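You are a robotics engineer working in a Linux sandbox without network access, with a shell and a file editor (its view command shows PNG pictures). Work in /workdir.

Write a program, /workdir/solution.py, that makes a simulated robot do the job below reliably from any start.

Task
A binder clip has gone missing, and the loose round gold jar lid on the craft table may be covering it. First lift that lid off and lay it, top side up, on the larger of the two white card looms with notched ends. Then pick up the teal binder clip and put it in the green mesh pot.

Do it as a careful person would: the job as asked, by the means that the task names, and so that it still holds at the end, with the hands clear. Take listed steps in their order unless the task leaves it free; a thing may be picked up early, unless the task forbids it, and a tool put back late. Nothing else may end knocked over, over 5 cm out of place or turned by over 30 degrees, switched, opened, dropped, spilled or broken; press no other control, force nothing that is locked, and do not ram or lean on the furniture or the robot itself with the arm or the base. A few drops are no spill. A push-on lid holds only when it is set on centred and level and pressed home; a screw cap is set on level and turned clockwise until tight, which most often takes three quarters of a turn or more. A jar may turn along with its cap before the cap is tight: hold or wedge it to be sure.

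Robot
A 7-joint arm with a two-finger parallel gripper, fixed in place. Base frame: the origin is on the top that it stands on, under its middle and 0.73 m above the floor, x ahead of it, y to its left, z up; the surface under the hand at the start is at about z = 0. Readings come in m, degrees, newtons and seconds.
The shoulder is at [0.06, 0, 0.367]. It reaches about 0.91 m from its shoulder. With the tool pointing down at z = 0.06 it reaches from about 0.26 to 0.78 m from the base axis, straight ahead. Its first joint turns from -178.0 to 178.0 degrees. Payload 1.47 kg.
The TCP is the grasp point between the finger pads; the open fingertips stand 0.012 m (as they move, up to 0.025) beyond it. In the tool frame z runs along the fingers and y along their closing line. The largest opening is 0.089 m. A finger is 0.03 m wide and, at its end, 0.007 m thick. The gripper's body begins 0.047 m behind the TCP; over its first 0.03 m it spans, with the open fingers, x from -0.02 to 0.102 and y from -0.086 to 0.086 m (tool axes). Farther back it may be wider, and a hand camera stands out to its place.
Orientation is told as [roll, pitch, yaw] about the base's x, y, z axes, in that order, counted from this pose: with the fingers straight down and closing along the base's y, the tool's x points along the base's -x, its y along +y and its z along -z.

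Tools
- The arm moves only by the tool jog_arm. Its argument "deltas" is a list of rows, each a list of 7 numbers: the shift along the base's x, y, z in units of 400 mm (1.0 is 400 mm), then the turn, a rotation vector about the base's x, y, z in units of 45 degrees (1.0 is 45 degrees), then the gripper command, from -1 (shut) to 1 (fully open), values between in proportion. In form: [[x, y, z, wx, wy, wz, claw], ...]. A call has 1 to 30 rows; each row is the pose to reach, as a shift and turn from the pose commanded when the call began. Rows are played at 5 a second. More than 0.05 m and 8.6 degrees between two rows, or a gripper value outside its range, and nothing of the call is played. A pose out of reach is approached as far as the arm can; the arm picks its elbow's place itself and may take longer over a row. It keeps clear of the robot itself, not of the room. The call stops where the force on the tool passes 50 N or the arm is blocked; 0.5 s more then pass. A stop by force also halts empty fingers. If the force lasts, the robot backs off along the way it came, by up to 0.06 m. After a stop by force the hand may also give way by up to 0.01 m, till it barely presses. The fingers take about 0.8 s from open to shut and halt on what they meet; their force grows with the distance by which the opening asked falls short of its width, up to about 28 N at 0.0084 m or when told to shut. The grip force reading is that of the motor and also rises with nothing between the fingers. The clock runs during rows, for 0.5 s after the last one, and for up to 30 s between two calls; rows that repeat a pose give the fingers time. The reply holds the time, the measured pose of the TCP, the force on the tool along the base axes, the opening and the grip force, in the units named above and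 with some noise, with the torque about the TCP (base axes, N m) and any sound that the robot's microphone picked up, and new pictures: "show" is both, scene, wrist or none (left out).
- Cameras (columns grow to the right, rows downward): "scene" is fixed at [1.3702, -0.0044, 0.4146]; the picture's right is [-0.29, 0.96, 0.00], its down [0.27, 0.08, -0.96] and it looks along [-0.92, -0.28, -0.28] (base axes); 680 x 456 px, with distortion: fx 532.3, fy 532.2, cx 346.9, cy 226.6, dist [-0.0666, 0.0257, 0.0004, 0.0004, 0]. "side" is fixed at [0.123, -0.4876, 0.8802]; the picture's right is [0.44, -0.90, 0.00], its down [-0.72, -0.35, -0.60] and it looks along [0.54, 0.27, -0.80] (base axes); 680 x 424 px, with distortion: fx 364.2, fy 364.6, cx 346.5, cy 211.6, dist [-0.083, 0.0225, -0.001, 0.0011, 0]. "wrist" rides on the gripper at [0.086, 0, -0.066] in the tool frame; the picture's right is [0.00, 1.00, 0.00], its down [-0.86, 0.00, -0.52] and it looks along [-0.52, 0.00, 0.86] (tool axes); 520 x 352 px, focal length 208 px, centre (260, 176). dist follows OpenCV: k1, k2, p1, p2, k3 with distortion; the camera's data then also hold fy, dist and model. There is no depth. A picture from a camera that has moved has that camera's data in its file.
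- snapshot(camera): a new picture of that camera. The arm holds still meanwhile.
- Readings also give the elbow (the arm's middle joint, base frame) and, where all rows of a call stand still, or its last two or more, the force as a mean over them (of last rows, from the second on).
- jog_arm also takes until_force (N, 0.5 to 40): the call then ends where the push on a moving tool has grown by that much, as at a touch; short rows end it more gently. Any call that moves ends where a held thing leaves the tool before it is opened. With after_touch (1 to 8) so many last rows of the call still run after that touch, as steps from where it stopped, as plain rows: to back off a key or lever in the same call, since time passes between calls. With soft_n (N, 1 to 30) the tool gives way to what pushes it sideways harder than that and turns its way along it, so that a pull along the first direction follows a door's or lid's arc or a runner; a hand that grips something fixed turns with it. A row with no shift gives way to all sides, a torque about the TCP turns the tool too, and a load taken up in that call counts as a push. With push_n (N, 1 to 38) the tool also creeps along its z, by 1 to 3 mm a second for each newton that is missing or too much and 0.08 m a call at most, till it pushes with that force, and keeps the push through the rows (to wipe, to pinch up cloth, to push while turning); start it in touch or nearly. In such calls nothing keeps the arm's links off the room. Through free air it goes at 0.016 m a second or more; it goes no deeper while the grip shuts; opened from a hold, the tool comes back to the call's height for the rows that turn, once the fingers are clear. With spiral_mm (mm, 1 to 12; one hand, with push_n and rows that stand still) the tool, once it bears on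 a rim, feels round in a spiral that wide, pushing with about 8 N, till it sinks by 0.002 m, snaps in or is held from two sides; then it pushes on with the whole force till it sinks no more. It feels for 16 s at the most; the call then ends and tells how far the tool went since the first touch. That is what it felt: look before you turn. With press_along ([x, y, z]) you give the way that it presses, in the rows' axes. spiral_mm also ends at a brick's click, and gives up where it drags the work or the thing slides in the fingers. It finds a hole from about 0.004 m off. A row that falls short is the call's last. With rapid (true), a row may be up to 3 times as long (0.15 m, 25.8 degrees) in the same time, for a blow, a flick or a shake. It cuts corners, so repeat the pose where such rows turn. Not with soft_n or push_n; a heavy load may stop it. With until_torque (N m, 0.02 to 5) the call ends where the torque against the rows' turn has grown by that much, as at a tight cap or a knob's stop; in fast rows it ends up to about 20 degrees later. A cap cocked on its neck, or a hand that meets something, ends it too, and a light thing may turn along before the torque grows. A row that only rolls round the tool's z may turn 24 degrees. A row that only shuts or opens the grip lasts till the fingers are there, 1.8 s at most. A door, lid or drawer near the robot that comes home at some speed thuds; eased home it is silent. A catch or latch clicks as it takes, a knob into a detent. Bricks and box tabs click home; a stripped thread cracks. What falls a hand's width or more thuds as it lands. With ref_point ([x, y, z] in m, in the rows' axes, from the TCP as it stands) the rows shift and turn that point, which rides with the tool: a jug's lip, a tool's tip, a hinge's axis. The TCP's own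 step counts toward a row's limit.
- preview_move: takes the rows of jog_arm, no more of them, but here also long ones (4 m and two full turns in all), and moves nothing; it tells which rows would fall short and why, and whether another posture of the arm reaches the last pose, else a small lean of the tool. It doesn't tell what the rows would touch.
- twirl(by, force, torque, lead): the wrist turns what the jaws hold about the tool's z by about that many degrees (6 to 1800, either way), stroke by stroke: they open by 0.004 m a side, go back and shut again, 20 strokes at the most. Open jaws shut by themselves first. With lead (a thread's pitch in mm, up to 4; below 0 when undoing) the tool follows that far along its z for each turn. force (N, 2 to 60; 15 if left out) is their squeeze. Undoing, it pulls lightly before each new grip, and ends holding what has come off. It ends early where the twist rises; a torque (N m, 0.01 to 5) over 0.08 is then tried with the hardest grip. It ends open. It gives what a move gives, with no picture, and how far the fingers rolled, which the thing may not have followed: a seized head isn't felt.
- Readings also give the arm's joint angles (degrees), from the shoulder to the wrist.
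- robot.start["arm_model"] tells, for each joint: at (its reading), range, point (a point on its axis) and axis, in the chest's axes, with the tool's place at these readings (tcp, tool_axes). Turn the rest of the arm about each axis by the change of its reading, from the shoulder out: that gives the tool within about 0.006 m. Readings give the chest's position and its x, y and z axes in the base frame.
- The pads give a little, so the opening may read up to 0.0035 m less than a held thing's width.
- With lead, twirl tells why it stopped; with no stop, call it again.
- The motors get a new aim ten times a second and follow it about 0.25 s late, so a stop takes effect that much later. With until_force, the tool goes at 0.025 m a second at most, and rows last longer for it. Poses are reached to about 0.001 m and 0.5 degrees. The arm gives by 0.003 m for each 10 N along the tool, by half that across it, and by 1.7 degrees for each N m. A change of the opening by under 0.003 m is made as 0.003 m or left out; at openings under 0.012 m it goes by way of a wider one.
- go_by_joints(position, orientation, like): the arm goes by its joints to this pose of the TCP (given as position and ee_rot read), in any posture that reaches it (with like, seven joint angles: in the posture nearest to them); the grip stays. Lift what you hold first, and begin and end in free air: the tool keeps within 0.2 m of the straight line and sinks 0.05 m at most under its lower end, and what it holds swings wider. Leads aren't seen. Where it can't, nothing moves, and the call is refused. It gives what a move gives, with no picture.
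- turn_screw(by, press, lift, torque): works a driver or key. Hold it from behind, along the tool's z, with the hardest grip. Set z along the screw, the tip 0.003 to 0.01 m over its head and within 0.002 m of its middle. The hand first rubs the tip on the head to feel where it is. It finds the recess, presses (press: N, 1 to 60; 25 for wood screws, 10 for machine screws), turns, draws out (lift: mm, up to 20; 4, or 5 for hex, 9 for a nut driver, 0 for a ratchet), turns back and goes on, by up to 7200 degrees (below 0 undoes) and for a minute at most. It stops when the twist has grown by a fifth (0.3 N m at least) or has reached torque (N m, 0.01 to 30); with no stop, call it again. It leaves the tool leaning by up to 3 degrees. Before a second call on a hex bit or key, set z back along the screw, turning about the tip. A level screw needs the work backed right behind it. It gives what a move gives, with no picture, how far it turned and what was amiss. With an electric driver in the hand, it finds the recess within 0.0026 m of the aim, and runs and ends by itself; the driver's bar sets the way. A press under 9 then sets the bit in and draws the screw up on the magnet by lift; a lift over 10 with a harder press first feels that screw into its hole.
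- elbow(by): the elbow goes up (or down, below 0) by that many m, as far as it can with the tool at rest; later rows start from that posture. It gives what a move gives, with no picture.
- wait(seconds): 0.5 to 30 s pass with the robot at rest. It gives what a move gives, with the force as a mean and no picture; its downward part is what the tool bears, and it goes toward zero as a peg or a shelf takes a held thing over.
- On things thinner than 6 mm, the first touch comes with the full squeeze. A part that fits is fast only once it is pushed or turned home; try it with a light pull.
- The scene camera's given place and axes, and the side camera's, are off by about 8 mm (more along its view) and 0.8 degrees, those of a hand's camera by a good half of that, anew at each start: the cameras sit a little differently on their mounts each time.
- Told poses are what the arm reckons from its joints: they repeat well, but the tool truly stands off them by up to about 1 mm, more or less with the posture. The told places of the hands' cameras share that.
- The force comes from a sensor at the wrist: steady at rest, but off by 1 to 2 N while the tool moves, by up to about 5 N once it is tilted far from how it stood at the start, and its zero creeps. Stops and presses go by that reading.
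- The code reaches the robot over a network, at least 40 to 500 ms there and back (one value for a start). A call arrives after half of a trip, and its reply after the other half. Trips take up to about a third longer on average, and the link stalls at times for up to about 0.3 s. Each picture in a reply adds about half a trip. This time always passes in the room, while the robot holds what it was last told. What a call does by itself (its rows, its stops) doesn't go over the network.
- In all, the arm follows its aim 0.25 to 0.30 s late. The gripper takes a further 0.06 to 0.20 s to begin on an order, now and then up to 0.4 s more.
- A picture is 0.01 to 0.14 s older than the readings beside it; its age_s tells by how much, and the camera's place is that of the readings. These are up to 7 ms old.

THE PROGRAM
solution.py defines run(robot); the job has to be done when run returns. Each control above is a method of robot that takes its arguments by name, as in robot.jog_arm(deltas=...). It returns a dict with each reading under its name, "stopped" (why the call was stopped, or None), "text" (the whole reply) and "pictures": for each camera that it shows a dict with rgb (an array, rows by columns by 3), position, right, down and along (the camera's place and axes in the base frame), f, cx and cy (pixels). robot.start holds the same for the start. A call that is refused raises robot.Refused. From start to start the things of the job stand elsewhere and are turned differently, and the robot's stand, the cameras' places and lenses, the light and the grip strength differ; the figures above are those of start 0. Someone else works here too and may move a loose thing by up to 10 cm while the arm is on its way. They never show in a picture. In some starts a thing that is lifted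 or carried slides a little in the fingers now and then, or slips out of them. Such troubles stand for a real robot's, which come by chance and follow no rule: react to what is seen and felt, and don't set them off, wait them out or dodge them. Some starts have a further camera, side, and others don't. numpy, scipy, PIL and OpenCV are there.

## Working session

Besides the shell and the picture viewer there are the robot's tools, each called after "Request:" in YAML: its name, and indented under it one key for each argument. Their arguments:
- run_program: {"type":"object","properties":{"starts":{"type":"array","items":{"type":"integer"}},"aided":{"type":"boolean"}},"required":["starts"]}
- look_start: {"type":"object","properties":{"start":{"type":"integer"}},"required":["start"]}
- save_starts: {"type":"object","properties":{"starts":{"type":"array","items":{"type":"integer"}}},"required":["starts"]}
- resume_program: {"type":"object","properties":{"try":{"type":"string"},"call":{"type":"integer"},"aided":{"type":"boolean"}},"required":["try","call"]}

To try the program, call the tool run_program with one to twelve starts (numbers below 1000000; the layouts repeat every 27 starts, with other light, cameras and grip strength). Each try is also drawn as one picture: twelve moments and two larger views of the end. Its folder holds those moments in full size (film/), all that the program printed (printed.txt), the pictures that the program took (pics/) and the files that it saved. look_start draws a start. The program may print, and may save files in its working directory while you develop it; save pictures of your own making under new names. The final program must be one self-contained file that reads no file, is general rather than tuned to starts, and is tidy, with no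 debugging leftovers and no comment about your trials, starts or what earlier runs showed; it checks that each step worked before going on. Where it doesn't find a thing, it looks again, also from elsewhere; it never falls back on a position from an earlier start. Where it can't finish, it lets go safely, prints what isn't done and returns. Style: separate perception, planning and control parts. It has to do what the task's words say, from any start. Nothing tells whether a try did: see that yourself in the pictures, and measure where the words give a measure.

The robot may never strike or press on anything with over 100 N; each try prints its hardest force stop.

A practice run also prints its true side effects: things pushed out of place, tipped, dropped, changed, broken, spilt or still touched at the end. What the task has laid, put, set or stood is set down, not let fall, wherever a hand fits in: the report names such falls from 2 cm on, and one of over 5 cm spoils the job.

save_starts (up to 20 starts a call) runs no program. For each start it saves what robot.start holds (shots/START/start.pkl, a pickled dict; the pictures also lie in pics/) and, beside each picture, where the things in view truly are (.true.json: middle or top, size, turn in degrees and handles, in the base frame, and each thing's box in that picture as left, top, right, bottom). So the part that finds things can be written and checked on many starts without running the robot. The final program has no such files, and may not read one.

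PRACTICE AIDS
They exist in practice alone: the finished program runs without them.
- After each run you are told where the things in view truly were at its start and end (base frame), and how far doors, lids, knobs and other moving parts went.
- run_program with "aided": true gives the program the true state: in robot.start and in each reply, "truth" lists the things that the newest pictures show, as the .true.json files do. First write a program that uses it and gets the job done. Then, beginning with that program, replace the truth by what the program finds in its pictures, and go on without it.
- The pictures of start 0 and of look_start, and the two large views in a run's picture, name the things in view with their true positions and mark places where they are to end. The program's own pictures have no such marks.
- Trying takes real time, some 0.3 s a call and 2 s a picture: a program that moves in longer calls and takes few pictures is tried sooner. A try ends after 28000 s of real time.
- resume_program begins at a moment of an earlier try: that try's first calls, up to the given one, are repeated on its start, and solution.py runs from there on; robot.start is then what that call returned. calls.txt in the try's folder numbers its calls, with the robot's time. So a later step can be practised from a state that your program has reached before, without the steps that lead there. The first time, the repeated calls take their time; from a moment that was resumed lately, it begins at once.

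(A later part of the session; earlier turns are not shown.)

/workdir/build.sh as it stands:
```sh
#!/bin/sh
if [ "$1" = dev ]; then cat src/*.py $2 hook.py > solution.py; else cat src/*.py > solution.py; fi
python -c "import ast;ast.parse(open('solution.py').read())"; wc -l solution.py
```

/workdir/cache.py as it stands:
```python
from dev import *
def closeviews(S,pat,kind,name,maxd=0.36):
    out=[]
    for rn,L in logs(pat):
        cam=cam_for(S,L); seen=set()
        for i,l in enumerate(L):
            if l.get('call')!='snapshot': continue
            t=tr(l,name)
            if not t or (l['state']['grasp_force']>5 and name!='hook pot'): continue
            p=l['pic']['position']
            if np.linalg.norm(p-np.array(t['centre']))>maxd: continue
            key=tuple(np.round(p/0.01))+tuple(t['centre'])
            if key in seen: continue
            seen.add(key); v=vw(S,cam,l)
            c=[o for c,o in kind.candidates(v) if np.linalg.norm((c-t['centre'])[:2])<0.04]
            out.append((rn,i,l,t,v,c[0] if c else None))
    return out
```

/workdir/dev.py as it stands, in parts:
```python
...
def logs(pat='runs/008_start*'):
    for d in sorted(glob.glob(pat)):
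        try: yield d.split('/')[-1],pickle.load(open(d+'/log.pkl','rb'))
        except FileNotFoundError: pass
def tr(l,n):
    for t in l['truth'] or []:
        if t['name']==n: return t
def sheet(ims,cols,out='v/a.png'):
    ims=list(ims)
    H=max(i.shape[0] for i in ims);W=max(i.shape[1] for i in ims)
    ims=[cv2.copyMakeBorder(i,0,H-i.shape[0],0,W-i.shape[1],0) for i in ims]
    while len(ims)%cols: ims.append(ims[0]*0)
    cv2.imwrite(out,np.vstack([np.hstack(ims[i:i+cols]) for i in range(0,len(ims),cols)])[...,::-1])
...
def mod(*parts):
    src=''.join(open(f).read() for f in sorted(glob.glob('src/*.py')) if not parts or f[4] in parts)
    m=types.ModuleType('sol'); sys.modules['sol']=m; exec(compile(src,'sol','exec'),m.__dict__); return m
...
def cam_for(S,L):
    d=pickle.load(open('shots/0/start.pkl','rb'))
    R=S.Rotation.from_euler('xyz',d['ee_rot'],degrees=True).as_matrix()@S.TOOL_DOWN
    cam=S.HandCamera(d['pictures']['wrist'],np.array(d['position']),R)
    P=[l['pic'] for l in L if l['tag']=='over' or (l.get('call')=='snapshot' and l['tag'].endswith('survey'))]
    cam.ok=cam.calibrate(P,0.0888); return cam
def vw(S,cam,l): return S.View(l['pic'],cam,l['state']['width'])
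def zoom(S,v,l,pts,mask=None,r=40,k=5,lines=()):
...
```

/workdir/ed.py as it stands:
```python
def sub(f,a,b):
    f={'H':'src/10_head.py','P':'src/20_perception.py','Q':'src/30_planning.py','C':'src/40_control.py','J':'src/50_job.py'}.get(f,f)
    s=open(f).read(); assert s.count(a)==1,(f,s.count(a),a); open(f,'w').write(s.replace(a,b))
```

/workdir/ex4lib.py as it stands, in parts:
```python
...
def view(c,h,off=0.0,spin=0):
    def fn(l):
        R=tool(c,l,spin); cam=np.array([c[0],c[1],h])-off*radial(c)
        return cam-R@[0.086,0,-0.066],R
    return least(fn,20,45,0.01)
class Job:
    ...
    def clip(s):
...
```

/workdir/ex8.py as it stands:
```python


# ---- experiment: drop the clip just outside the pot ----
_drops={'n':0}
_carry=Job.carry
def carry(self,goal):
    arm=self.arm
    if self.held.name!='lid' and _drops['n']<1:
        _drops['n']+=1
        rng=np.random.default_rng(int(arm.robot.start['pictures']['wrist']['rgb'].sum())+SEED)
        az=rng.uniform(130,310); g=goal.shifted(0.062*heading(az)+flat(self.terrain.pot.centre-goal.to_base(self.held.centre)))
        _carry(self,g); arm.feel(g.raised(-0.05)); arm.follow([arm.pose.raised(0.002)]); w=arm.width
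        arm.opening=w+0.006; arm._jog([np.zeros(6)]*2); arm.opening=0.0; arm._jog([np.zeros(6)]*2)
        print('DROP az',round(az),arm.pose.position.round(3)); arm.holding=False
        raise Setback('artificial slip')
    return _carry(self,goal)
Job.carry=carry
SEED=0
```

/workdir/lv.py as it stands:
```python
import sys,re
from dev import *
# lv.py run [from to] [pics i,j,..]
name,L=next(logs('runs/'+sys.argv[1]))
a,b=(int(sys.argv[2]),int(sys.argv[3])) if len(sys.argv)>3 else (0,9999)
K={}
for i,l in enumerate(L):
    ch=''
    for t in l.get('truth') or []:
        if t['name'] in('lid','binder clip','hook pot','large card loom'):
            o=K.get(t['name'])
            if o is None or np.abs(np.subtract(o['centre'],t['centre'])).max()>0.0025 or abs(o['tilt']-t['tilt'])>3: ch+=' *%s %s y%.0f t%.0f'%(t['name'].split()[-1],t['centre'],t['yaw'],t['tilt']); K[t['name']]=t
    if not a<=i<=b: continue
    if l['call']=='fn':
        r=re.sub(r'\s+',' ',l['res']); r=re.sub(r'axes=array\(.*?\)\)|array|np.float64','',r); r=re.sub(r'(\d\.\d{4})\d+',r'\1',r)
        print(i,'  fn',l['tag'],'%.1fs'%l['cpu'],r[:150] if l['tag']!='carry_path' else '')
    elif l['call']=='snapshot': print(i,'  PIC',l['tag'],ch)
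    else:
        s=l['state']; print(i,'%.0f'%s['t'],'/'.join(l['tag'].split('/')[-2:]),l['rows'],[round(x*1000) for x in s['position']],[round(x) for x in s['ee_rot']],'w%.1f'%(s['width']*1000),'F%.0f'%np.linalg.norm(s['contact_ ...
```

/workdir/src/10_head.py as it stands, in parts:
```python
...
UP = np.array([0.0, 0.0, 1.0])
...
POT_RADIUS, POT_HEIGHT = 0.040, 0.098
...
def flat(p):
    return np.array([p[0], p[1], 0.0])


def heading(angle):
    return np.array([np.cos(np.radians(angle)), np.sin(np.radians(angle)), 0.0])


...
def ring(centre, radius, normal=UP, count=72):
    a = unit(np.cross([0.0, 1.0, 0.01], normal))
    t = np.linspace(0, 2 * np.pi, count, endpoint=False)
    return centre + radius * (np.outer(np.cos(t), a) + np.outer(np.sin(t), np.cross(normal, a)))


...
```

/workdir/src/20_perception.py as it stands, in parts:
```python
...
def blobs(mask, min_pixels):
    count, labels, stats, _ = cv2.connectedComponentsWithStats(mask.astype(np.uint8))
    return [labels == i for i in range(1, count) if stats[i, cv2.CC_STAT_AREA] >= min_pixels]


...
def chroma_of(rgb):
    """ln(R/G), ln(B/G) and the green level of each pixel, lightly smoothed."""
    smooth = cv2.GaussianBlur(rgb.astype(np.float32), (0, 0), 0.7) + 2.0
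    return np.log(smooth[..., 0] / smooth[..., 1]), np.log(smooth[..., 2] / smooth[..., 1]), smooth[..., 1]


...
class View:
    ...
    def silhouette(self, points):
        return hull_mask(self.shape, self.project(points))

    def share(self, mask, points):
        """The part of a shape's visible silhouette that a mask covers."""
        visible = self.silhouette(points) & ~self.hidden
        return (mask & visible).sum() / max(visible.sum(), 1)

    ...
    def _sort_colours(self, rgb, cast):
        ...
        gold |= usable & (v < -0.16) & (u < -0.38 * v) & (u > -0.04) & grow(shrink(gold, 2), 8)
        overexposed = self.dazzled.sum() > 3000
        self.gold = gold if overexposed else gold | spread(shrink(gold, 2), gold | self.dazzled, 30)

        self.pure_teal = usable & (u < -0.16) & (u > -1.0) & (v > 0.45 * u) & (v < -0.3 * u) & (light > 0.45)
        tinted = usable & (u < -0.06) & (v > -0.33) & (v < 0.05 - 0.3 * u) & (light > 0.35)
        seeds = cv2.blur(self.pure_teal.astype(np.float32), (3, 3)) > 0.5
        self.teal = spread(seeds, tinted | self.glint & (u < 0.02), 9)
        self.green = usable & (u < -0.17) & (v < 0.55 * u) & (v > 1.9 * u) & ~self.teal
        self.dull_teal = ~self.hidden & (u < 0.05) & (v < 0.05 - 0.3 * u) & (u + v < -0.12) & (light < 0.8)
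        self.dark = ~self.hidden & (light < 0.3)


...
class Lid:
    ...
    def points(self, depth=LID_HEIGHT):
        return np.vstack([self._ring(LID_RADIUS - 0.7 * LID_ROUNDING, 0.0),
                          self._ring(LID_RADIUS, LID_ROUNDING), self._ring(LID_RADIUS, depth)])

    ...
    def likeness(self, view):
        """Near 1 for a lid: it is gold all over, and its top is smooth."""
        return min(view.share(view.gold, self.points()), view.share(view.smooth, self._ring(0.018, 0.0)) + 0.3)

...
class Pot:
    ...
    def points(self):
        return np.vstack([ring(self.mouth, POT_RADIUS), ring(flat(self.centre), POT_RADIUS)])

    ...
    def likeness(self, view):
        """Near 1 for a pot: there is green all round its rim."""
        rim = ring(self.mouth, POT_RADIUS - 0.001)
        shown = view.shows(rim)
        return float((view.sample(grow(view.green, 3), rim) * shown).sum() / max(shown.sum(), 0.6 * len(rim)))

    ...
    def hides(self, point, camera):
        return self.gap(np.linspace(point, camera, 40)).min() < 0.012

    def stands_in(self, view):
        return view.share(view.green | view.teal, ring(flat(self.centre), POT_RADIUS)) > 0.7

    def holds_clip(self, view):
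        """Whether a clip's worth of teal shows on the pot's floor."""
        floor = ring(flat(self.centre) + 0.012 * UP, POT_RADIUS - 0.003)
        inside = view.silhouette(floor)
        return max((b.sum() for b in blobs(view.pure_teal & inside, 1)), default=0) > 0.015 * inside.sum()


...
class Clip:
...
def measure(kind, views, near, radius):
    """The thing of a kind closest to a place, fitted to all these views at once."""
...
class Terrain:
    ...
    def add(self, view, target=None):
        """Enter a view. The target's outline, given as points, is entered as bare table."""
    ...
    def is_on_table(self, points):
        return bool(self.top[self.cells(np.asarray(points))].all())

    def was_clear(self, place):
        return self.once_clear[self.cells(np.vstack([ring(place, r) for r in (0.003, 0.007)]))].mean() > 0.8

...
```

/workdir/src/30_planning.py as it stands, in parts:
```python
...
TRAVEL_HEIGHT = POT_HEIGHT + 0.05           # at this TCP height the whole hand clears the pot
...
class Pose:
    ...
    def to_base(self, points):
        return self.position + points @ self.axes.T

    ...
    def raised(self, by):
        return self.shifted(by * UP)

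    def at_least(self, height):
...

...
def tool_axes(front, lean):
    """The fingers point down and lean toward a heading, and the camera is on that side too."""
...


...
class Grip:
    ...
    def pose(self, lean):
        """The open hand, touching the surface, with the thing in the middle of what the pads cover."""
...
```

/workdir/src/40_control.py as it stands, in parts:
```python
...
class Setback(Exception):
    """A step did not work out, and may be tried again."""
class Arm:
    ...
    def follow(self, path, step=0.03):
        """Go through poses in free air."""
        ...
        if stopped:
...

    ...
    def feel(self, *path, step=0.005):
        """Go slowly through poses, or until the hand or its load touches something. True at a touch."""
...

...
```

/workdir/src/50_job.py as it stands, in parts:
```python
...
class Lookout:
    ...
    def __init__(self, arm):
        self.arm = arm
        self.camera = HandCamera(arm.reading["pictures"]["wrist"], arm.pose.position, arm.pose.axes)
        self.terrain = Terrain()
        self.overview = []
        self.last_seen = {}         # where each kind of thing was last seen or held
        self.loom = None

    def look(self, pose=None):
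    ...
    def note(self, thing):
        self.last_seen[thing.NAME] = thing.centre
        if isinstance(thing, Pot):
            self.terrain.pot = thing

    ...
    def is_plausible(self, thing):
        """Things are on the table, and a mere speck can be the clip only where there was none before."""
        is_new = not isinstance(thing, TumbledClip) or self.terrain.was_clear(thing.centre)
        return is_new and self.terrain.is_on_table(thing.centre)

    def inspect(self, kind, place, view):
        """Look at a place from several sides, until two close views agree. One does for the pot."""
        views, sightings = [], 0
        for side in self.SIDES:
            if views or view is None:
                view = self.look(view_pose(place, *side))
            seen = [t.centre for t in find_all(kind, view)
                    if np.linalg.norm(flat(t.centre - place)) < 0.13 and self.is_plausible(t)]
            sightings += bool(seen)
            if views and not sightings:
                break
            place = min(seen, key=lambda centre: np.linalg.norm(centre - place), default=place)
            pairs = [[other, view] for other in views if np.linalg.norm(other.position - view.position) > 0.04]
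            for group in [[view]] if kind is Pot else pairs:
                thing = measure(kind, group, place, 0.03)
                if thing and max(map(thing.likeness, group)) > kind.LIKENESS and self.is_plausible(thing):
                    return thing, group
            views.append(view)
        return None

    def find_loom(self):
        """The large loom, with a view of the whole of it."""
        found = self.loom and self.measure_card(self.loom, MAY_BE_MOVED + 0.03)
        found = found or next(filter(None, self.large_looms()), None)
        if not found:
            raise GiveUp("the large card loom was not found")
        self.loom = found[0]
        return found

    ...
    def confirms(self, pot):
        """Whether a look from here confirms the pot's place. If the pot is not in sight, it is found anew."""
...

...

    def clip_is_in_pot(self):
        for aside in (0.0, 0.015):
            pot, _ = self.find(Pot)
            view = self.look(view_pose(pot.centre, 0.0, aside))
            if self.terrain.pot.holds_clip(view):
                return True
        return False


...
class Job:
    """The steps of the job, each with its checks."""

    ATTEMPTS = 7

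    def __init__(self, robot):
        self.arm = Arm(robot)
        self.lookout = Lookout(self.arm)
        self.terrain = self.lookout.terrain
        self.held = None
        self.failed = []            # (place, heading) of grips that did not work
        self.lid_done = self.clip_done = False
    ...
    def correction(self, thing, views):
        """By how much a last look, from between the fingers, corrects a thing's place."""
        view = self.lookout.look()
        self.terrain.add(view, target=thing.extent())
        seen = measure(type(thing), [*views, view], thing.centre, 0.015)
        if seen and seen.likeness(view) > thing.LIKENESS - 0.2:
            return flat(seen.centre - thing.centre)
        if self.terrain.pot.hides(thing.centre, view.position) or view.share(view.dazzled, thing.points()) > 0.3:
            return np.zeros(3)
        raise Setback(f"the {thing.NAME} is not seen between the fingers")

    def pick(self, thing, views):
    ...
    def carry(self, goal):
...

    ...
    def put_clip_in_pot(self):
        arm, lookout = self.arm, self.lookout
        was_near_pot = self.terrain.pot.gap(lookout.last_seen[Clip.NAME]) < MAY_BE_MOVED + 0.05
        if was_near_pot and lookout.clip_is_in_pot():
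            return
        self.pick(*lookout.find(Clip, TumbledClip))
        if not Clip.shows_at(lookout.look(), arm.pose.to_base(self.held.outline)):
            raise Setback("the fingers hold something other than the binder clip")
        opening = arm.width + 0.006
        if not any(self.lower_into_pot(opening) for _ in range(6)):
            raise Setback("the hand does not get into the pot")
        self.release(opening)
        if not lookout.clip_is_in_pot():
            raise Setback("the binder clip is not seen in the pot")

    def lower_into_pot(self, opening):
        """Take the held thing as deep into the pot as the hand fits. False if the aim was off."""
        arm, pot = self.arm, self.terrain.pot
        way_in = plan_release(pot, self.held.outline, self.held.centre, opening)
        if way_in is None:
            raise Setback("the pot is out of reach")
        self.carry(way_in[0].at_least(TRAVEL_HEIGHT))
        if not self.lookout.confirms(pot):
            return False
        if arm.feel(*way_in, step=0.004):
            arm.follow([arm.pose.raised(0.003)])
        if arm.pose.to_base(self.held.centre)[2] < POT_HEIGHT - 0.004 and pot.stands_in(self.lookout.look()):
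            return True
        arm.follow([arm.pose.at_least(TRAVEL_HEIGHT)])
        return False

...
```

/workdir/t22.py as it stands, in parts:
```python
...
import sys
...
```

```bash
cd /workdir && F='{ if (/\*/ || /stop|shut|plan_grasp|correction/) print }'; python lv.py 017_start35 60 120 | cut -c1-200 | awk "$F"; echo; python lv.py 017_start36 60 260 | cut -c1-200 | awk "$F"; echo;  python lv.py 017_start40 55 100 | cut -c1-200 | awk "$F"
```

```text
60 96 carry/feel 11 [793, -28, 122] [0, 16, 176] w24.8 F1 stopped in row 8: the for  *clip [0.78, -0.027, 0.098] y86 t11
62 98 lower_into_pot/carry 2 [792, -28, 124] [0, 16, 176] w30.8 F1   *clip [0.783, -0.019, 0.016] y90 t90
65 103 let_go/follow 1 [792, -28, 148] [0, 16, 176] w11.9 F1   *pot [0.841, -0.086, 0.049] y8 t0
66 104 travel/follow 2 [753, -14, 148] [0, 20, 179] w11.9 F0   *pot [0.881, -0.15, 0.049] y8 t0
82   fn plan_grasp 0.8s Grasp(grip=Grip(centre=([ 0.7864, -0.0202, 0.0208]), front=(358.6030), width=0.0250, opening=0.0400, bite=0.0035, slack=0.0007, hover=0.03, cost=(2.44
86   PIC put_clip_in_pot/pick/correction/look 
102   fn plan_grasp 0.7s Grasp(grip=Grip(centre=([ 0.7861, -0.02 , 0.0217]), front=(359.6997), width=0.0250, opening=0.0400, bite=0.0035, slack=0.0007, hover=0.03, cost=(2.449
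106   PIC put_clip_in_pot/pick/correction/look 

61 99 lower_into_pot/carry 2 [671, -168, 101] [0, 4, 170] w30.4 F0   *clip [0.651, -0.165, 0.008] y81 t144 *pot [0.674, -0.098, 0.049] y52 t0
77   fn plan_grasp 0.9s Grasp(grip=Grip(centre=([ 0.6485, -0.1676, 0.0013]), front=(51.3188), width=0.0356, opening=0.0506, bite=0.0035, slack=0.0007, hover=0.03, cost=(27.32
81   PIC put_clip_in_pot/pick/correction/look 
84 128 touch_down/feel 13 [643, -174, 26] [0, 50, -129] w50.8 F1 stopped in row 6: the for 
86 131 shut/set_opening 2 [643, -173, 28] [0, 50, -128] w0.0 F0   *clip [0.656, -0.145, 0.008] y96 t144
87 132 release/set_opening 2 [643, -174, 28] [0, 50, -128] w12.0 F0   *pot [0.675, -0.095, 0.049] y51 t0
101   fn plan_grasp 1.2s Grasp(grip=Grip(centre=([ 0.6502, -0.145 , 0.0041]), front=(219.9064), width=0.0346, opening=0.0496, bite=0.0035, slack=0.0007, hover=0.03, cost=(24.1
105   PIC put_clip_in_pot/pick/correction/look 
108 162 touch_down/feel 13 [635, -156, 25] [0, -10, 40] w49.9 F1 stopped in row 8: the for 
109 164 pick/follow 6 [650, -144, 27] [0, -10, 40] w49.9 F0   *pot [0.681, -0.091, 0.049] y51 t0
110 165 shut/set_opening 2 [653, -146, 34] [0, -10, 40] w16.8 F11   *clip [0.656, -0.143, 0.013] y62 t133
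111 166 pick/follow 3 [633, -155, 48] [0, -10, 40] w11.3 F0   *clip [0.636, -0.152, 0.024] y46 t112
115 168 carry/follow 27 [633, -150, 144] [-1, -10, 48] w0.0 F0 stopped in row 7: the hel  *clip [0.588, -0.205, 0.005] y172 t0
132   fn plan_grasp 0.9s Grasp(grip=Grip(centre=([ 0.5884, -0.1984, 0.0026]), front=(262.9125), width=0.0250, opening=0.0400, bite=0.0035, slack=0.0007, hover=0.03, cost=(0.0)
136   PIC put_clip_in_pot/pick/correction/look 
139 200 touch_down/feel 13 [588, -197, 26] [0, 8, 83] w40.0 F1 stopped in row 7: the for 
141 203 shut/set_opening 2 [589, -197, 28] [0, 8, 83] w24.8 F0  
142 204 pick/follow 3 [588, -197, 55] [0, 8, 83] w24.4 F0   *clip [0.587, -0.203, 0.012] y173 t28
143   PIC put_clip_in_pot/look  *clip [0.587, -0.204, 0.006] y172 t3
146 205 carry/follow 20 [588, -198, 60] [0, 8, 83] w0.0 F0 stopped in row 1: the hel 
163   fn plan_grasp 0.8s Grasp(grip=Grip(centre=([ 0.5871, -0.1991, 0.0023]), front=(262.0735), width=0.0250, opening=0.0400, bite=0.0035, slack=0.0007, hover=0.03, cost=(0.0)
167   PIC put_clip_in_pot/pick/correction/look 
170 237 touch_down/feel 13 [588, -199, 26] [0, 8, 82] w40.0 F1 stopped in row 7: the for 
172 239 shut/set_opening 2 [587, -199, 28] [0, 8, 82] w24.8 F0  
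173 240 pick/follow 3 [588, -198, 56] [0, 8, 82] w24.8 F0   *clip [0.586, -0.205, 0.034] y172 t1
177 245 carry/follow 20 [683, -91, 147] [0, 4, 172] w24.8 F0   *clip [0.688, -0.092, 0.125] y-99 t4
179 250 lower_into_pot/feel 17 [684, -92, 82] [0, 4, 171] w24.8 F0   *clip [0.689, -0.092, 0.06] y-99 t4
181 252 release/set_opening 2 [684, -92, 82] [0, 4, 172] w30.4 F0   *clip [0.684, -0.108, 0.015] y-140 t90

58 94 carry/follow 30 [496, -418, 51] [0, 11, 99] w0.0 F1 stopped in row 9: the hel  *clip [0.505, -0.467, 0.01] y-5 t0
65   fn plan_grasp 0.8s Grasp(grip=Grip(centre=([ 0.5035, -0.4757, 0.0047]), front=(264.8797), width=0.0250, opening=0.0400, bite=0.0035, slack=0.0007, hover=0.03, cost=(2.44
68 111 line_up/feel 18 [504, -475, 61] [0, 8, 85] w40.0 F1   *clip [0.485, -0.403, 0.01] y-4 t0
69   PIC put_clip_in_pot/pick/correction/look 
75   fn plan_grasp 0.9s Grasp(grip=Grip(centre=([ 0.484 , -0.4121, 0.0081]), front=(266.0640), width=0.0249, opening=0.0399, bite=0.0035, slack=0.0007, hover=0.03, cost=(2.44
79   PIC put_clip_in_pot/pick/correction/look 
82 132 touch_down/feel 13 [484, -412, 31] [0, 8, 86] w40.0 F1 stopped in row 7: the for 
84 135 shut/set_opening 2 [484, -412, 33] [0, 8, 86] w25.2 F1  
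85 136 pick/follow 3 [484, -412, 60] [0, 8, 86] w25.2 F1   *clip [0.485, -0.403, 0.037] y-4 t0
89 144 carry/follow 30 [604, 77, 148] [0, 4, -172] w24.8 F1   *clip [0.594, 0.075, 0.126] y98 t4
93 145 carry/follow 1 [606, 71, 148] [0, 4, -173] w24.8 F0   *clip [0.596, 0.07, 0.126] y98 t4
95 149 lower_into_pot/feel 17 [606, 71, 112] [0, 4, -173] w0.0 F0 stopped in row 10: the he  *clip [0.591, 0.069, 0.009] y98 t0
```

```bash
cd /workdir && python lv.py 017_start36 182 400 | cut -c1-160 | awk '{ if (/\*/ || /stop|shut|plan_grasp|correction|clip_is_in_pot\/look/) print }' | head -40; python t22.py 017_start35 77,79,86 79,81,86 | cut -c1-400; cp v/a.png v/b.png; python - <<'EOF'
from cache import *
S=mod(); ims=[]
rn,L=next(logs('runs/017_start36')); cam=cam_for(S,L)
for i,l in enumerate(L):
    if l['call']=='snapshot' and i>181 and ('clip_is_in_pot' in l['tag']) and len(ims)<6:
        v=vw(S,cam,l); z=zoom(S,v,l,S.ring(np.array([0.679,-0.091,0.012]),0.037),v.pure_teal,r=40,k=3); cv2.putText(z,str(i),(2,12),0,0.4,(255,255,0),1); ims.append(z)
b=cv2.imread('v/b.png')[...,::-1]
sheet([np.hstack(ims),b],1)
EOF
```

```text
185   PIC put_clip_in_pot/clip_is_in_pot/look 
189   PIC put_clip_in_pot/clip_is_in_pot/look 
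194   PIC put_clip_in_pot/clip_is_in_pot/look 
198   PIC put_clip_in_pot/clip_is_in_pot/look 
283   fn plan_grasp 0.5s Grasp(grip=Grip(centre=([ 0.8435, -0.2858, 0.0161]), front=(342.9212), width=0.0356, opening=0.0506, bite=0.0035, slack=0.0007, hover=0
287   PIC put_clip_in_pot/pick/correction/look 
290 386 touch_down/feel 13 [839, -285, 36] [0, 38, 163] w50.4 F0 stopped in row 9: the for 
292 388 shut/set_opening 2 [840, -285, 40] [0, 38, 163] w14.0 F3  
299 398 lower_into_pot/feel 19 [685, -92, 77] [0, 4, 172] w14.0 F0   *clip [0.68, -0.107, 0.015] y-139 t90
305   PIC put_clip_in_pot/clip_is_in_pot/look 
77,79,86 [0.783, -0.019, 0.016] 90.0 90 Clip(centre=array([ 0.7865, -0.0201,  0.026 ]), yaw=np.float64(179.3035707387125), misfit=0.000998102920223601) None [0.53, 0.46, 0.07] [1, 2, 0]
79,81,86 [0.783, -0.019, 0.016] 90.0 90 Clip(centre=array([ 0.7867, -0.02  ,  0.0254]), yaw=np.float64(176.02320150061308), misfit=0.001169122067619806) None [0.52, 0.72, -0.02] [2, 1, 0]
```

View /workdir/v/a.png

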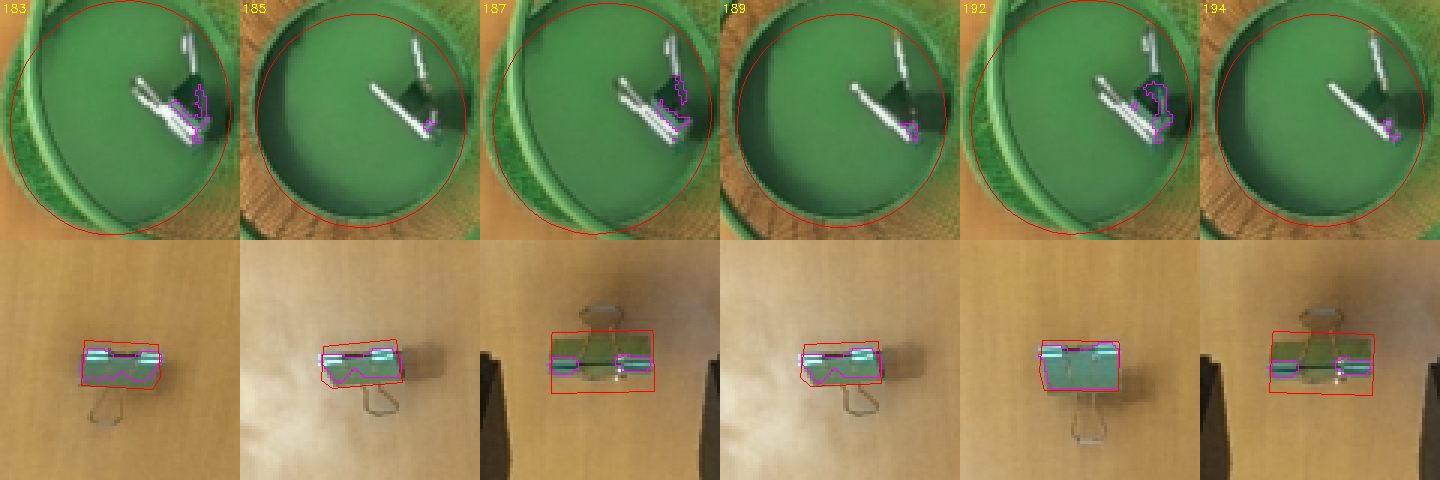

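```bash
cd /workdir && cat > t24.py <<'EOF'
from cache import *
import sys
S=mod(); np.set_printoptions(precision=3,suppress=True,linewidth=200)
R={0:[],1:[]}; ims={0:[],1:[]}
for rn,L in logs(sys.argv[1]):
    cam=None; clip=None; seen=set()
    for i,l in enumerate(L):
        t=tr(l,'binder clip') if l.get('truth') else None
        if t: clip=t
        if l['call']!='snapshot' or not l['tag'].endswith('clip_is_in_pot/look'): continue
        p=tr(l,'hook pot')
        if not p: continue
        key=tuple(np.round(l['pic']['position']/0.005))+tuple(clip['centre'])
        if key in seen: continue
        seen.add(key)
        cam=cam or cam_for(S,L); v=vw(S,cam,l)
        inside=int(np.hypot(*np.subtract(clip['centre'],p['centre'])[:2])<0.036)
        pot=S.measure(S.Pot,[v],np.array(p['centre']),0.05)
        if pot is None: print('no pot',rn,i); continue
        fl=v.silhouette(S.ring(S.flat(pot.centre)+0.008*S.UP,S.POT_RADIUS-0.007))&~v.hidden
        teal=max((b.sum() for b in S.blobs(v.pure_teal&fl,1)),default=0)/fl.sum()
        med=np.median(v.brightness[fl])
        other=(fl&~v.green&(v.brightness>med-0.3)).sum()/fl.sum()
        gl=(fl&~v.green&v.glint).sum()/fl.sum()
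        rough=(fl&(v.detail>0.079)).sum()/fl.sum()
        R[inside].append((teal,other,gl,rough,clip['tilt']))
        z=zoom(S,v,l,S.ring(S.flat(pot.centre)+0.008*S.UP,S.POT_RADIUS-0.007),fl&~v.green&(v.brightness>med-0.3),r=40,k=2); cv2.putText(z,'%s %.3f'%(rn[9:],other),(2,12),0,0.4,(255,255,0),1); ims[inside].append((other,z))
for k in (0,1):
    A=np.array(R[k]); print(k,len(A)); print(np.percentile(A[:,:4],[0,5,50,95,100],axis=0).T)
A=np.array(R[1]); print(A[(A[:,4]>60)&(A[:,4]<120)])
sheet([z for o,z in sorted(ims[0],key=lambda x:-x[0])[:18]]+[z for o,z in sorted(ims[1],key=lambda x:x[0])[:9]],9)
EOF
python t24.py 'runs/01[2-7]*'
```

```text
0 66
[[0.    0.    0.    0.    0.   ]
 [0.    0.    0.    0.    0.   ]
 [0.    0.    0.    0.    0.   ]
 [0.    0.    0.    0.023 0.036]]
1 36
[[0.003 0.003 0.119 0.135 0.153]
 [0.052 0.058 0.225 0.286 0.302]
 [0.03  0.031 0.046 0.075 0.131]
 [0.06  0.061 0.118 0.155 0.35 ]]
[[ 0.003  0.052  0.038  0.116 90.   ]
 [ 0.006  0.056  0.037  0.123 90.   ]
 [ 0.003  0.059  0.038  0.114 90.   ]
 [ 0.003  0.06   0.041  0.135 90.   ]
 [ 0.153  0.302  0.131  0.35  90.   ]]
```

View /workdir/v/a.png

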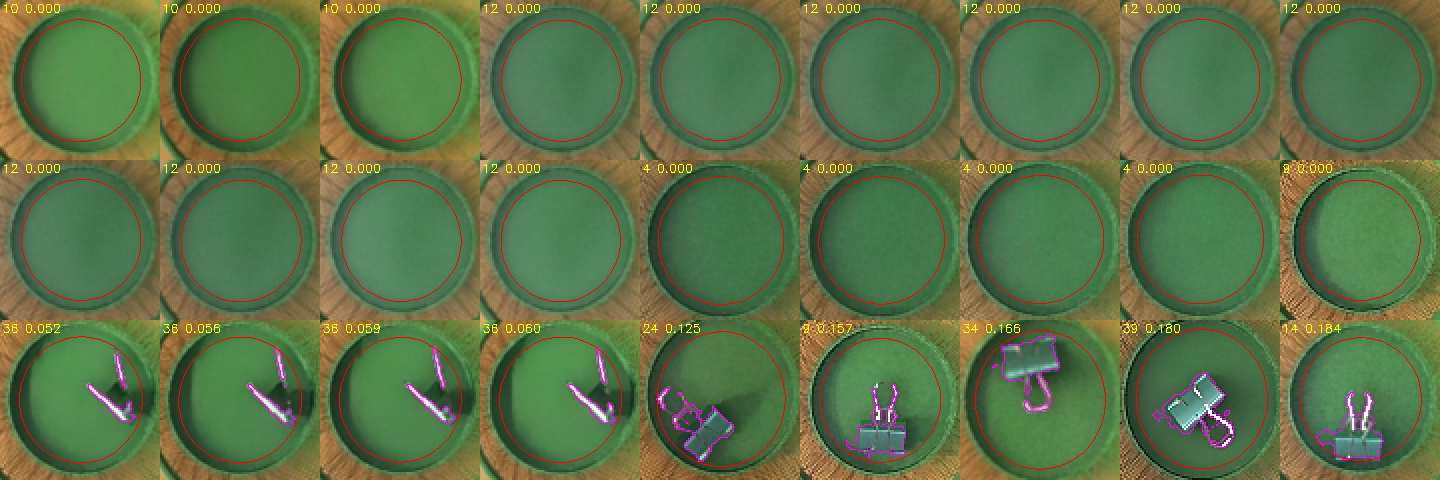

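```bash
cd /workdir && cat > /tmp/e.py <<'EOF'
from ed import sub
sub('P','''        """Whether a clip's worth of teal shows on the pot's floor."""
        floor = ring(flat(self.centre) + 0.012 * UP, POT_RADIUS - 0.003)
        inside = view.silhouette(floor)
        return max((b.sum() for b in blobs(view.pure_teal & inside, 1)), default=0) > 0.015 * inside.sum()
''','''        """Whether the clip's teal body or its shiny handles show on the pot's green floor."""
        floor = ring(flat(self.centre) + 0.008 * UP, POT_RADIUS - 0.007)
        return view.share(view.pure_teal | view.glint & ~view.green, floor) > 0.012
''')
sub('J','''        if self.terrain.pot.hides(thing.centre, view.position) or view.share(view.dazzled, thing.points()) > 0.3:
            return np.zeros(3)
        raise Setback(f"the {thing.NAME} is not seen between the fingers")
''','''        is_bare = view.share((view.table | view.card) & ~view.dazzled, thing.points()) > 0.65
        if is_bare or seen:
            raise Setback(f"the {thing.NAME} is not seen between the fingers")
        return np.zeros(3)
''')
sub('J','''        """Things are on the table, and a mere speck can be the clip only where there was none before."""
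        is_new = not isinstance(thing, TumbledClip) or self.terrain.was_clear(thing.centre)
        return is_new and self.terrain.is_on_table(thing.centre)
''','''        """Things are on the table, and a clip that has gone astray is not where its like was before."""
        if isinstance(thing, TumbledClip) and not self.terrain.was_clear(thing.centre):
            return False
        astray = np.linalg.norm(flat(thing.centre - self.first_seen.get(thing.NAME, thing.centre))) > 0.04
        if astray and thing.NAME == Clip.NAME:
            if max(view.share(view.teal, thing.points()) for view in self.overview) > 0.25:
                return False
        return self.terrain.is_on_table(thing.centre)
''')
sub('J','''        self.last_seen = {}         # where each kind of thing was last seen or held
''','''        self.first_seen = {}        # where each kind of thing was first found
        self.last_seen = {}         # where it was last seen or held, or is likeliest to be
''')
sub('J','''        self.last_seen[thing.NAME] = thing.centre
        if isinstance''','''        self.first_seen.setdefault(thing.NAME, thing.centre)
        self.last_seen[thing.NAME] = thing.centre
        if isinstance''')
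sub('J','''        self.carry(way_in[0].at_least(TRAVEL_HEIGHT))
        if not self.lookout.confirms(pot):
            return False
        if arm.feel(*way_in, step=0.004):
            arm.follow([arm.pose.raised(0.003)])
        if arm.pose.to_base(self.held.centre)[2] < POT_HEIGHT - 0.004 and pot.stands_in(self.lookout.look()):
            return True
''','''        entry, deepest = way_in
        self.carry(entry.at_least(TRAVEL_HEIGHT))
        if not self.lookout.confirms(pot):
            return False
        touched = arm.feel(entry, deepest, step=0.004)
        is_inside = arm.pose.position[2] < entry.position[2] + 0.004
        if touched:
            arm.follow([arm.pose.raised(0.003)])
        if is_inside and pot.stands_in(self.lookout.look()):
            return True
''')
EOF
PYTHONPATH=. python /tmp/e.py && cat > t25.py <<'EOF'
from cache import *
import sys
S=mod(); np.set_printoptions(precision=3,suppress=True,linewidth=200)
A=[];B=[];H=[]
for rn,L in logs(sys.argv[1]):
    cam=cam_for(S,L); O=[vw(S,cam,l) for l in L[:10] if l['call']=='snapshot' and l['tag'].endswith('survey')]
    dx=0.05*(tr(L[6],'large card loom')['centre'][0]>0.47)
    H.append([max(v.share(v.teal,S.Clip(np.array([x+dx,y,z]),0.0).points()) for v in O) for x,y,z in ((0.8435,-0.2858,0.021),(0.838,-0.28,0.011),(0.225,-0.506,0.004))])
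    prev=[]
    for i,l in enumerate(L):
        if l['call']!='snapshot': continue
        if l['tag'].endswith('correction/look') and 'clip' in l['tag']:
            v=vw(S,cam,l); V=[vw(S,cam,L[j]) for j in prev[-4:]]; t=next((tr(L[j],'binder clip') for j in prev[::-1] if tr(L[j],'binder clip')),None); now=tr(l,'binder clip')
            c=np.array(t['centre']); th=next((x for k in (S.Clip,S.TumbledClip) for pr in ([V[-2],V[-1]],[V[-3],V[-1]]) for x in [S.measure(k,pr,c,0.03)] if x),None)
            if th is None: print('none',rn,i); continue
            moved=now is None or np.linalg.norm(np.subtract(now['centre'],c))>0.01
            b=v.share((v.table|v.card)&~v.dazzled,th.points()); e=v.share((v.table|v.card)&~v.dazzled,th.points()+0.035*S.flat(v.tool_axes[:,0])*np.sign((th.centre-c)@v.tool_axes[:,0]))
            A.append((b,e))
            if moved or b>0.3 or type(th)!=S.Clip: print(rn,i,type(th).__name__,'moved' if moved else '',t['tilt'],'bare %.2f'%b,'beside %.2f'%e)
        prev.append(i)
print(np.percentile(A,[0,5,50,95,100],axis=0).T); print(np.percentile(H,[0,5,25,50,100],axis=0).T)
EOF
python t25.py 'runs/01[4-7]*'
```

```text
016_start30 107 TumbledClip  90 bare 0.52 beside 0.99
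016_start31 103 Clip  90 bare 0.32 beside 0.88
none 016_start34 119
017_start35 86 Clip  90 bare 0.36 beside 1.00
017_start35 106 Clip  90 bare 0.37 beside 1.00
017_start35 126 Clip  90 bare 0.34 beside 1.00
017_start35 186 Clip  90 bare 0.34 beside 1.00
none 017_start36 287
017_start40 69 Clip moved 0 bare 1.00 beside 1.00
[[0.    0.    0.031 0.358 1.   ]
 [0.725 0.905 1.    1.    1.   ]]
[[0.    0.    0.    0.    1.   ]
 [0.    0.    0.    0.    0.952]
 [0.    0.    0.    0.    0.397]]
```

```bash
cd /workdir && cat > t26.py <<'EOF'
from cache import *
import sys
S=mod(); np.set_printoptions(precision=2,suppress=True,linewidth=200)
H=[]; ims=[]
for rn,L in logs(sys.argv[1]):
    cam=cam_for(S,L); P=[l for l in L[:10] if l['call']=='snapshot' and l['tag'].endswith('survey')]; O=[vw(S,cam,l) for l in P]
    dx=0.05*(tr(L[6],'large card loom')['centre'][0]>0.47); row=[]
    for x,y,z in ((0.8435,-0.2858,0.021),(0.838,-0.28,0.011),(0.225,-0.506,0.004),(0.72,-0.27,0.012),(0.62,-0.29,0.018),(0.55,-0.374,0.03),(0.47,-0.38,0.01)):
        pts=S.Clip(np.array([x+dx,y,z]),0.0).points(); best=0
        for l,v in zip(P,O):
            u,w,lev=S.chroma_of(l['pic']['rgb']); best=max(best,v.share(u-cam.cast[0]<-0.12,pts))
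        row.append(best)
    H.append(row)
    if rn in('017_start36','017_start35','015_start20'):
        for l,v in list(zip(P,O))[1:3]: ims.append(zoom(S,v,l,S.Clip(np.array([0.8435+dx,-0.2858,0.021]),0.0).points(),v.teal,r=30,k=4))
print(np.percentile(H,[0,5,25,50,95,100],axis=0).T)
rn,L=next(logs('runs/017_start36')); cam=cam_for(S,L)
for i in (280,282,287):
    v=vw(S,cam,L[i]); ims.append(zoom(S,v,L[i],S.Clip(np.array([0.8435,-0.2858,0.021]),0.0).points(),v.teal,r=30,k=4))
print([(i,L[i]['tag'][-24:]) for i in range(198,284) if L[i]['call']=='snapshot'])
sheet(ims,6)
EOF
python t26.py 'runs/01[4-7]*'
```

```text
[[0.19 0.27 0.36 0.43 0.96 1.  ]
 [0.   0.01 0.11 0.59 0.9  1.  ]
 [0.19 0.19 0.22 0.24 0.27 0.28]
 [0.   0.   0.   0.   0.   0.  ]
 [0.   0.   0.   0.   0.   0.  ]
 [0.   0.   0.   0.   0.   0.  ]
 [0.   0.   0.   0.   0.   0.  ]]
[(198, '_pot/clip_is_in_pot/look'), (200, '_in_pot/find/search/look'), (202, 'in_pot/find/inspect/look'), (204, 'in_pot/find/inspect/look'), (206, 'in_pot/find/inspect/look'), (208, '_in_pot/find/search/look'), (210, 'in_pot/find/inspect/look'), (212, 'in_pot/find/inspect/look'), (214, 'in_pot/find/inspect/look'), (216, 'in_pot/find/inspect/look'), (218, '_in_pot/find/search/look'), (220, '_in_pot/find/search/look'), (222, 'in_pot/find/inspect/look'), (224, 'in_pot/find/inspect/look'), (226, 'in_pot/find/inspect/look'), (228, 'in_pot/find/inspect/look'), (230, 'in_pot/find/inspect/look'), (232, 'in_pot/find/inspect/look'), (234, '_in_pot/find/search/look'), (236, '_in_pot/find/search/look'), (238, '_in_pot/find/search/look'), (240, '_in_pot/find/search/look'), (242, '_in_pot/find/search/look'), (245, 'in_pot/find/inspect/look'), (247, 'in_pot/find/inspect/look'), (249, 'in_pot/find/inspect/look'), (251, 'in_pot/find/inspect/look'),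 (253, 'in_pot/find/inspect/look'), (255, 'in_pot/find/inspect/look'), (257, 'in_pot/find/inspect/look'), (259, 'in_pot/find/inspect/look'), (261, 'in_pot/find/inspect/look'), (263, 'in_pot/find/inspect/look'), (266, '_in_pot/find/search/look'), (268, '_in_pot/find/search/look'), (270, '_in_pot/find/search/look'), (272, '_in_pot/find/search/look'), (274, '_in_pot/find/search/look'), (276, 'in_pot/find/inspect/look'), (278, 'in_pot/find/inspect/look'), (280, 'in_pot/find/inspect/look'), (282, 'in_pot/find/inspect/look')]
```

View /workdir/v/a.png

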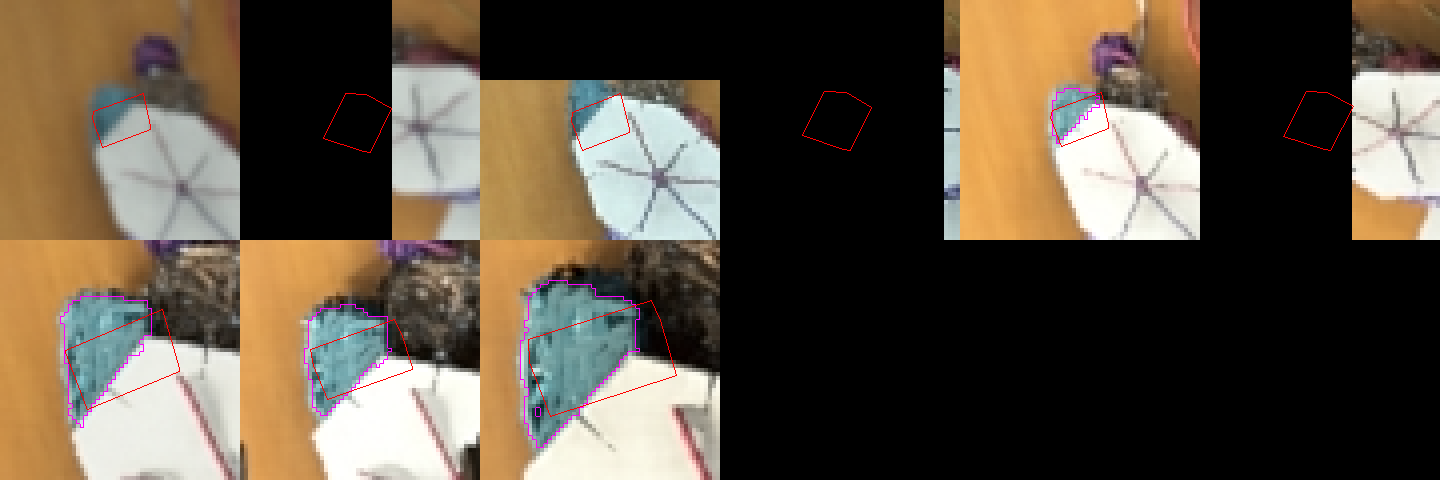

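```bash
cd /workdir && cat > /tmp/e.py <<'EOF'
from ed import sub
sub('J','''        """Things are on the table, and a clip that has gone astray is not where its like was before."""
        if isinstance(thing, TumbledClip) and not self.terrain.was_clear(thing.centre):
            return False
        astray = np.linalg.norm(flat(thing.centre - self.first_seen.get(thing.NAME, thing.centre))) > 0.04
        if astray and thing.NAME == Clip.NAME:
            if max(view.share(view.teal, thing.points()) for view in self.overview) > 0.25:
                return False
        return self.terrain.is_on_table(thing.centre)
''','''        """Things are on the table, and a mere speck can be the clip only where there was none before."""
        is_new = not isinstance(thing, TumbledClip) or self.terrain.was_clear(thing.centre)
        return is_new and self.terrain.is_on_table(thing.centre)

    def is_convincing(self, thing, views):
        """Yarn can pass for the clip, so more is asked of a clip where its colour showed from the first."""
        doubt = thing.NAME == Clip.NAME and any(v.share(v.bluish, thing.points()) > 0.1 for v in self.overview)
        return max(map(thing.likeness, views)) > thing.LIKENESS + 0.17 * doubt and self.is_plausible(thing)
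''')
sub('J','''        self.first_seen = {}        # where each kind of thing was first found
        self.last_seen = {}         # where it was last seen or held, or is likeliest to be
''','''        self.last_seen = {}         # where each kind of thing was last seen or held, or is likeliest to be
''')
sub('J','''        self.first_seen.setdefault(thing.NAME, thing.centre)
''','')
sub('J','if thing and max(map(thing.likeness, group)) > kind.LIKENESS and self.is_plausible(thing):','if thing and self.is_convincing(thing, group):')
sub('J','thing.points()) > 0.65','thing.points()) > 0.75')
sub('P','''        self.green = usable''','''        self.bluish = usable & (u < -0.12) & (v > 0.3 * u)
        self.green = usable''')
EOF
PYTHONPATH=. python /tmp/e.py && cat > t26.py <<'EOF'
from cache import *
import sys
S=mod(); np.set_printoptions(precision=2,suppress=True,linewidth=200)
H=[]; ims=[]
for rn,L in logs(sys.argv[1]):
    cam=cam_for(S,L); P=[l for l in L[:10] if l['call']=='snapshot' and l['tag'].endswith('survey')]; O=[vw(S,cam,l) for l in P]
    dx=0.05*(tr(L[6],'large card loom')['centre'][0]>0.47); pot=np.array(next(tr(l,'hook pot') for l in L if l.get('truth') and tr(l,'hook pot'))['centre'])
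    f=lambda c:max(v.share(v.bluish,S.Clip(np.array(c),0.0).points()) for v in O)
    H.append([f((x+dx,y,z)) for x,y,z in ((0.8435,-0.2858,0.021),(0.84,-0.281,0.016),(0.225,-0.506,0.004),(0.535,-0.57,0.005))]+[max(f(S.flat(pot)+r*S.heading(a)) for a in range(0,360,45) for r in (0.02,0.055)), max(f((x+dx,y,0.01)) for x in (0.40,0.44,0.48) for y in (-0.36,-0.39))])
print(np.percentile(H,[0,5,25,50,75,95,100],axis=0).T)
rn,L=next(logs('runs/017_start36')); cam=cam_for(S,L); V=[vw(S,cam,L[i]) for i in (276,278,280,282)]; O=[vw(S,cam,l) for l in L[:10] if l['call']=='snapshot']
for a in range(4):
    for b in range(a):
        t=S.measure(S.Clip,[V[b],V[a]],np.array([0.8435,-0.2858,0.02]),0.03)
        if t: print(b,a,t.centre,t.misfit,t.likeness(V[a]),t.likeness(V[b]),max(v.share(v.bluish,t.points()) for v in O))
EOF
python t26.py 'runs/01[4-7]*'
```

```text
[[0.19 0.27 0.36 0.43 0.82 0.96 1.  ]
 [0.06 0.08 0.19 0.65 0.87 1.   1.  ]
 [0.19 0.19 0.22 0.24 0.26 0.27 0.28]
 [0.   0.   0.   0.   0.   0.   0.  ]
 [0.   0.   0.   0.   0.   0.   0.  ]
 [0.   0.   0.   0.   0.   0.   0.  ]]
1 2 [ 0.85 -0.28  0.02] 0.0018512603901649819 0.5868050148323259 0.5804567667665836 1.0
0 3 [ 0.84 -0.28  0.02] 0.001958185946825109 0.5936790676611774 0.5287228124541836 0.967741935483871
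1 3 [ 0.85 -0.28  0.02] 0.0018074990255215657 0.646485103929744 0.5985268823478533 0.49645390070921985
2 3 [ 0.85 -0.28  0.02] 0.0018493575695150502 0.6526491602170302 0.5689840926291929 1.0
```

```bash
cd /workdir && sed -i 's/ATTEMPTS = 7/ATTEMPTS = 10/' src/50_job.py && ./build.sh dev ex8.py
```

```text
1574 solution.py
```

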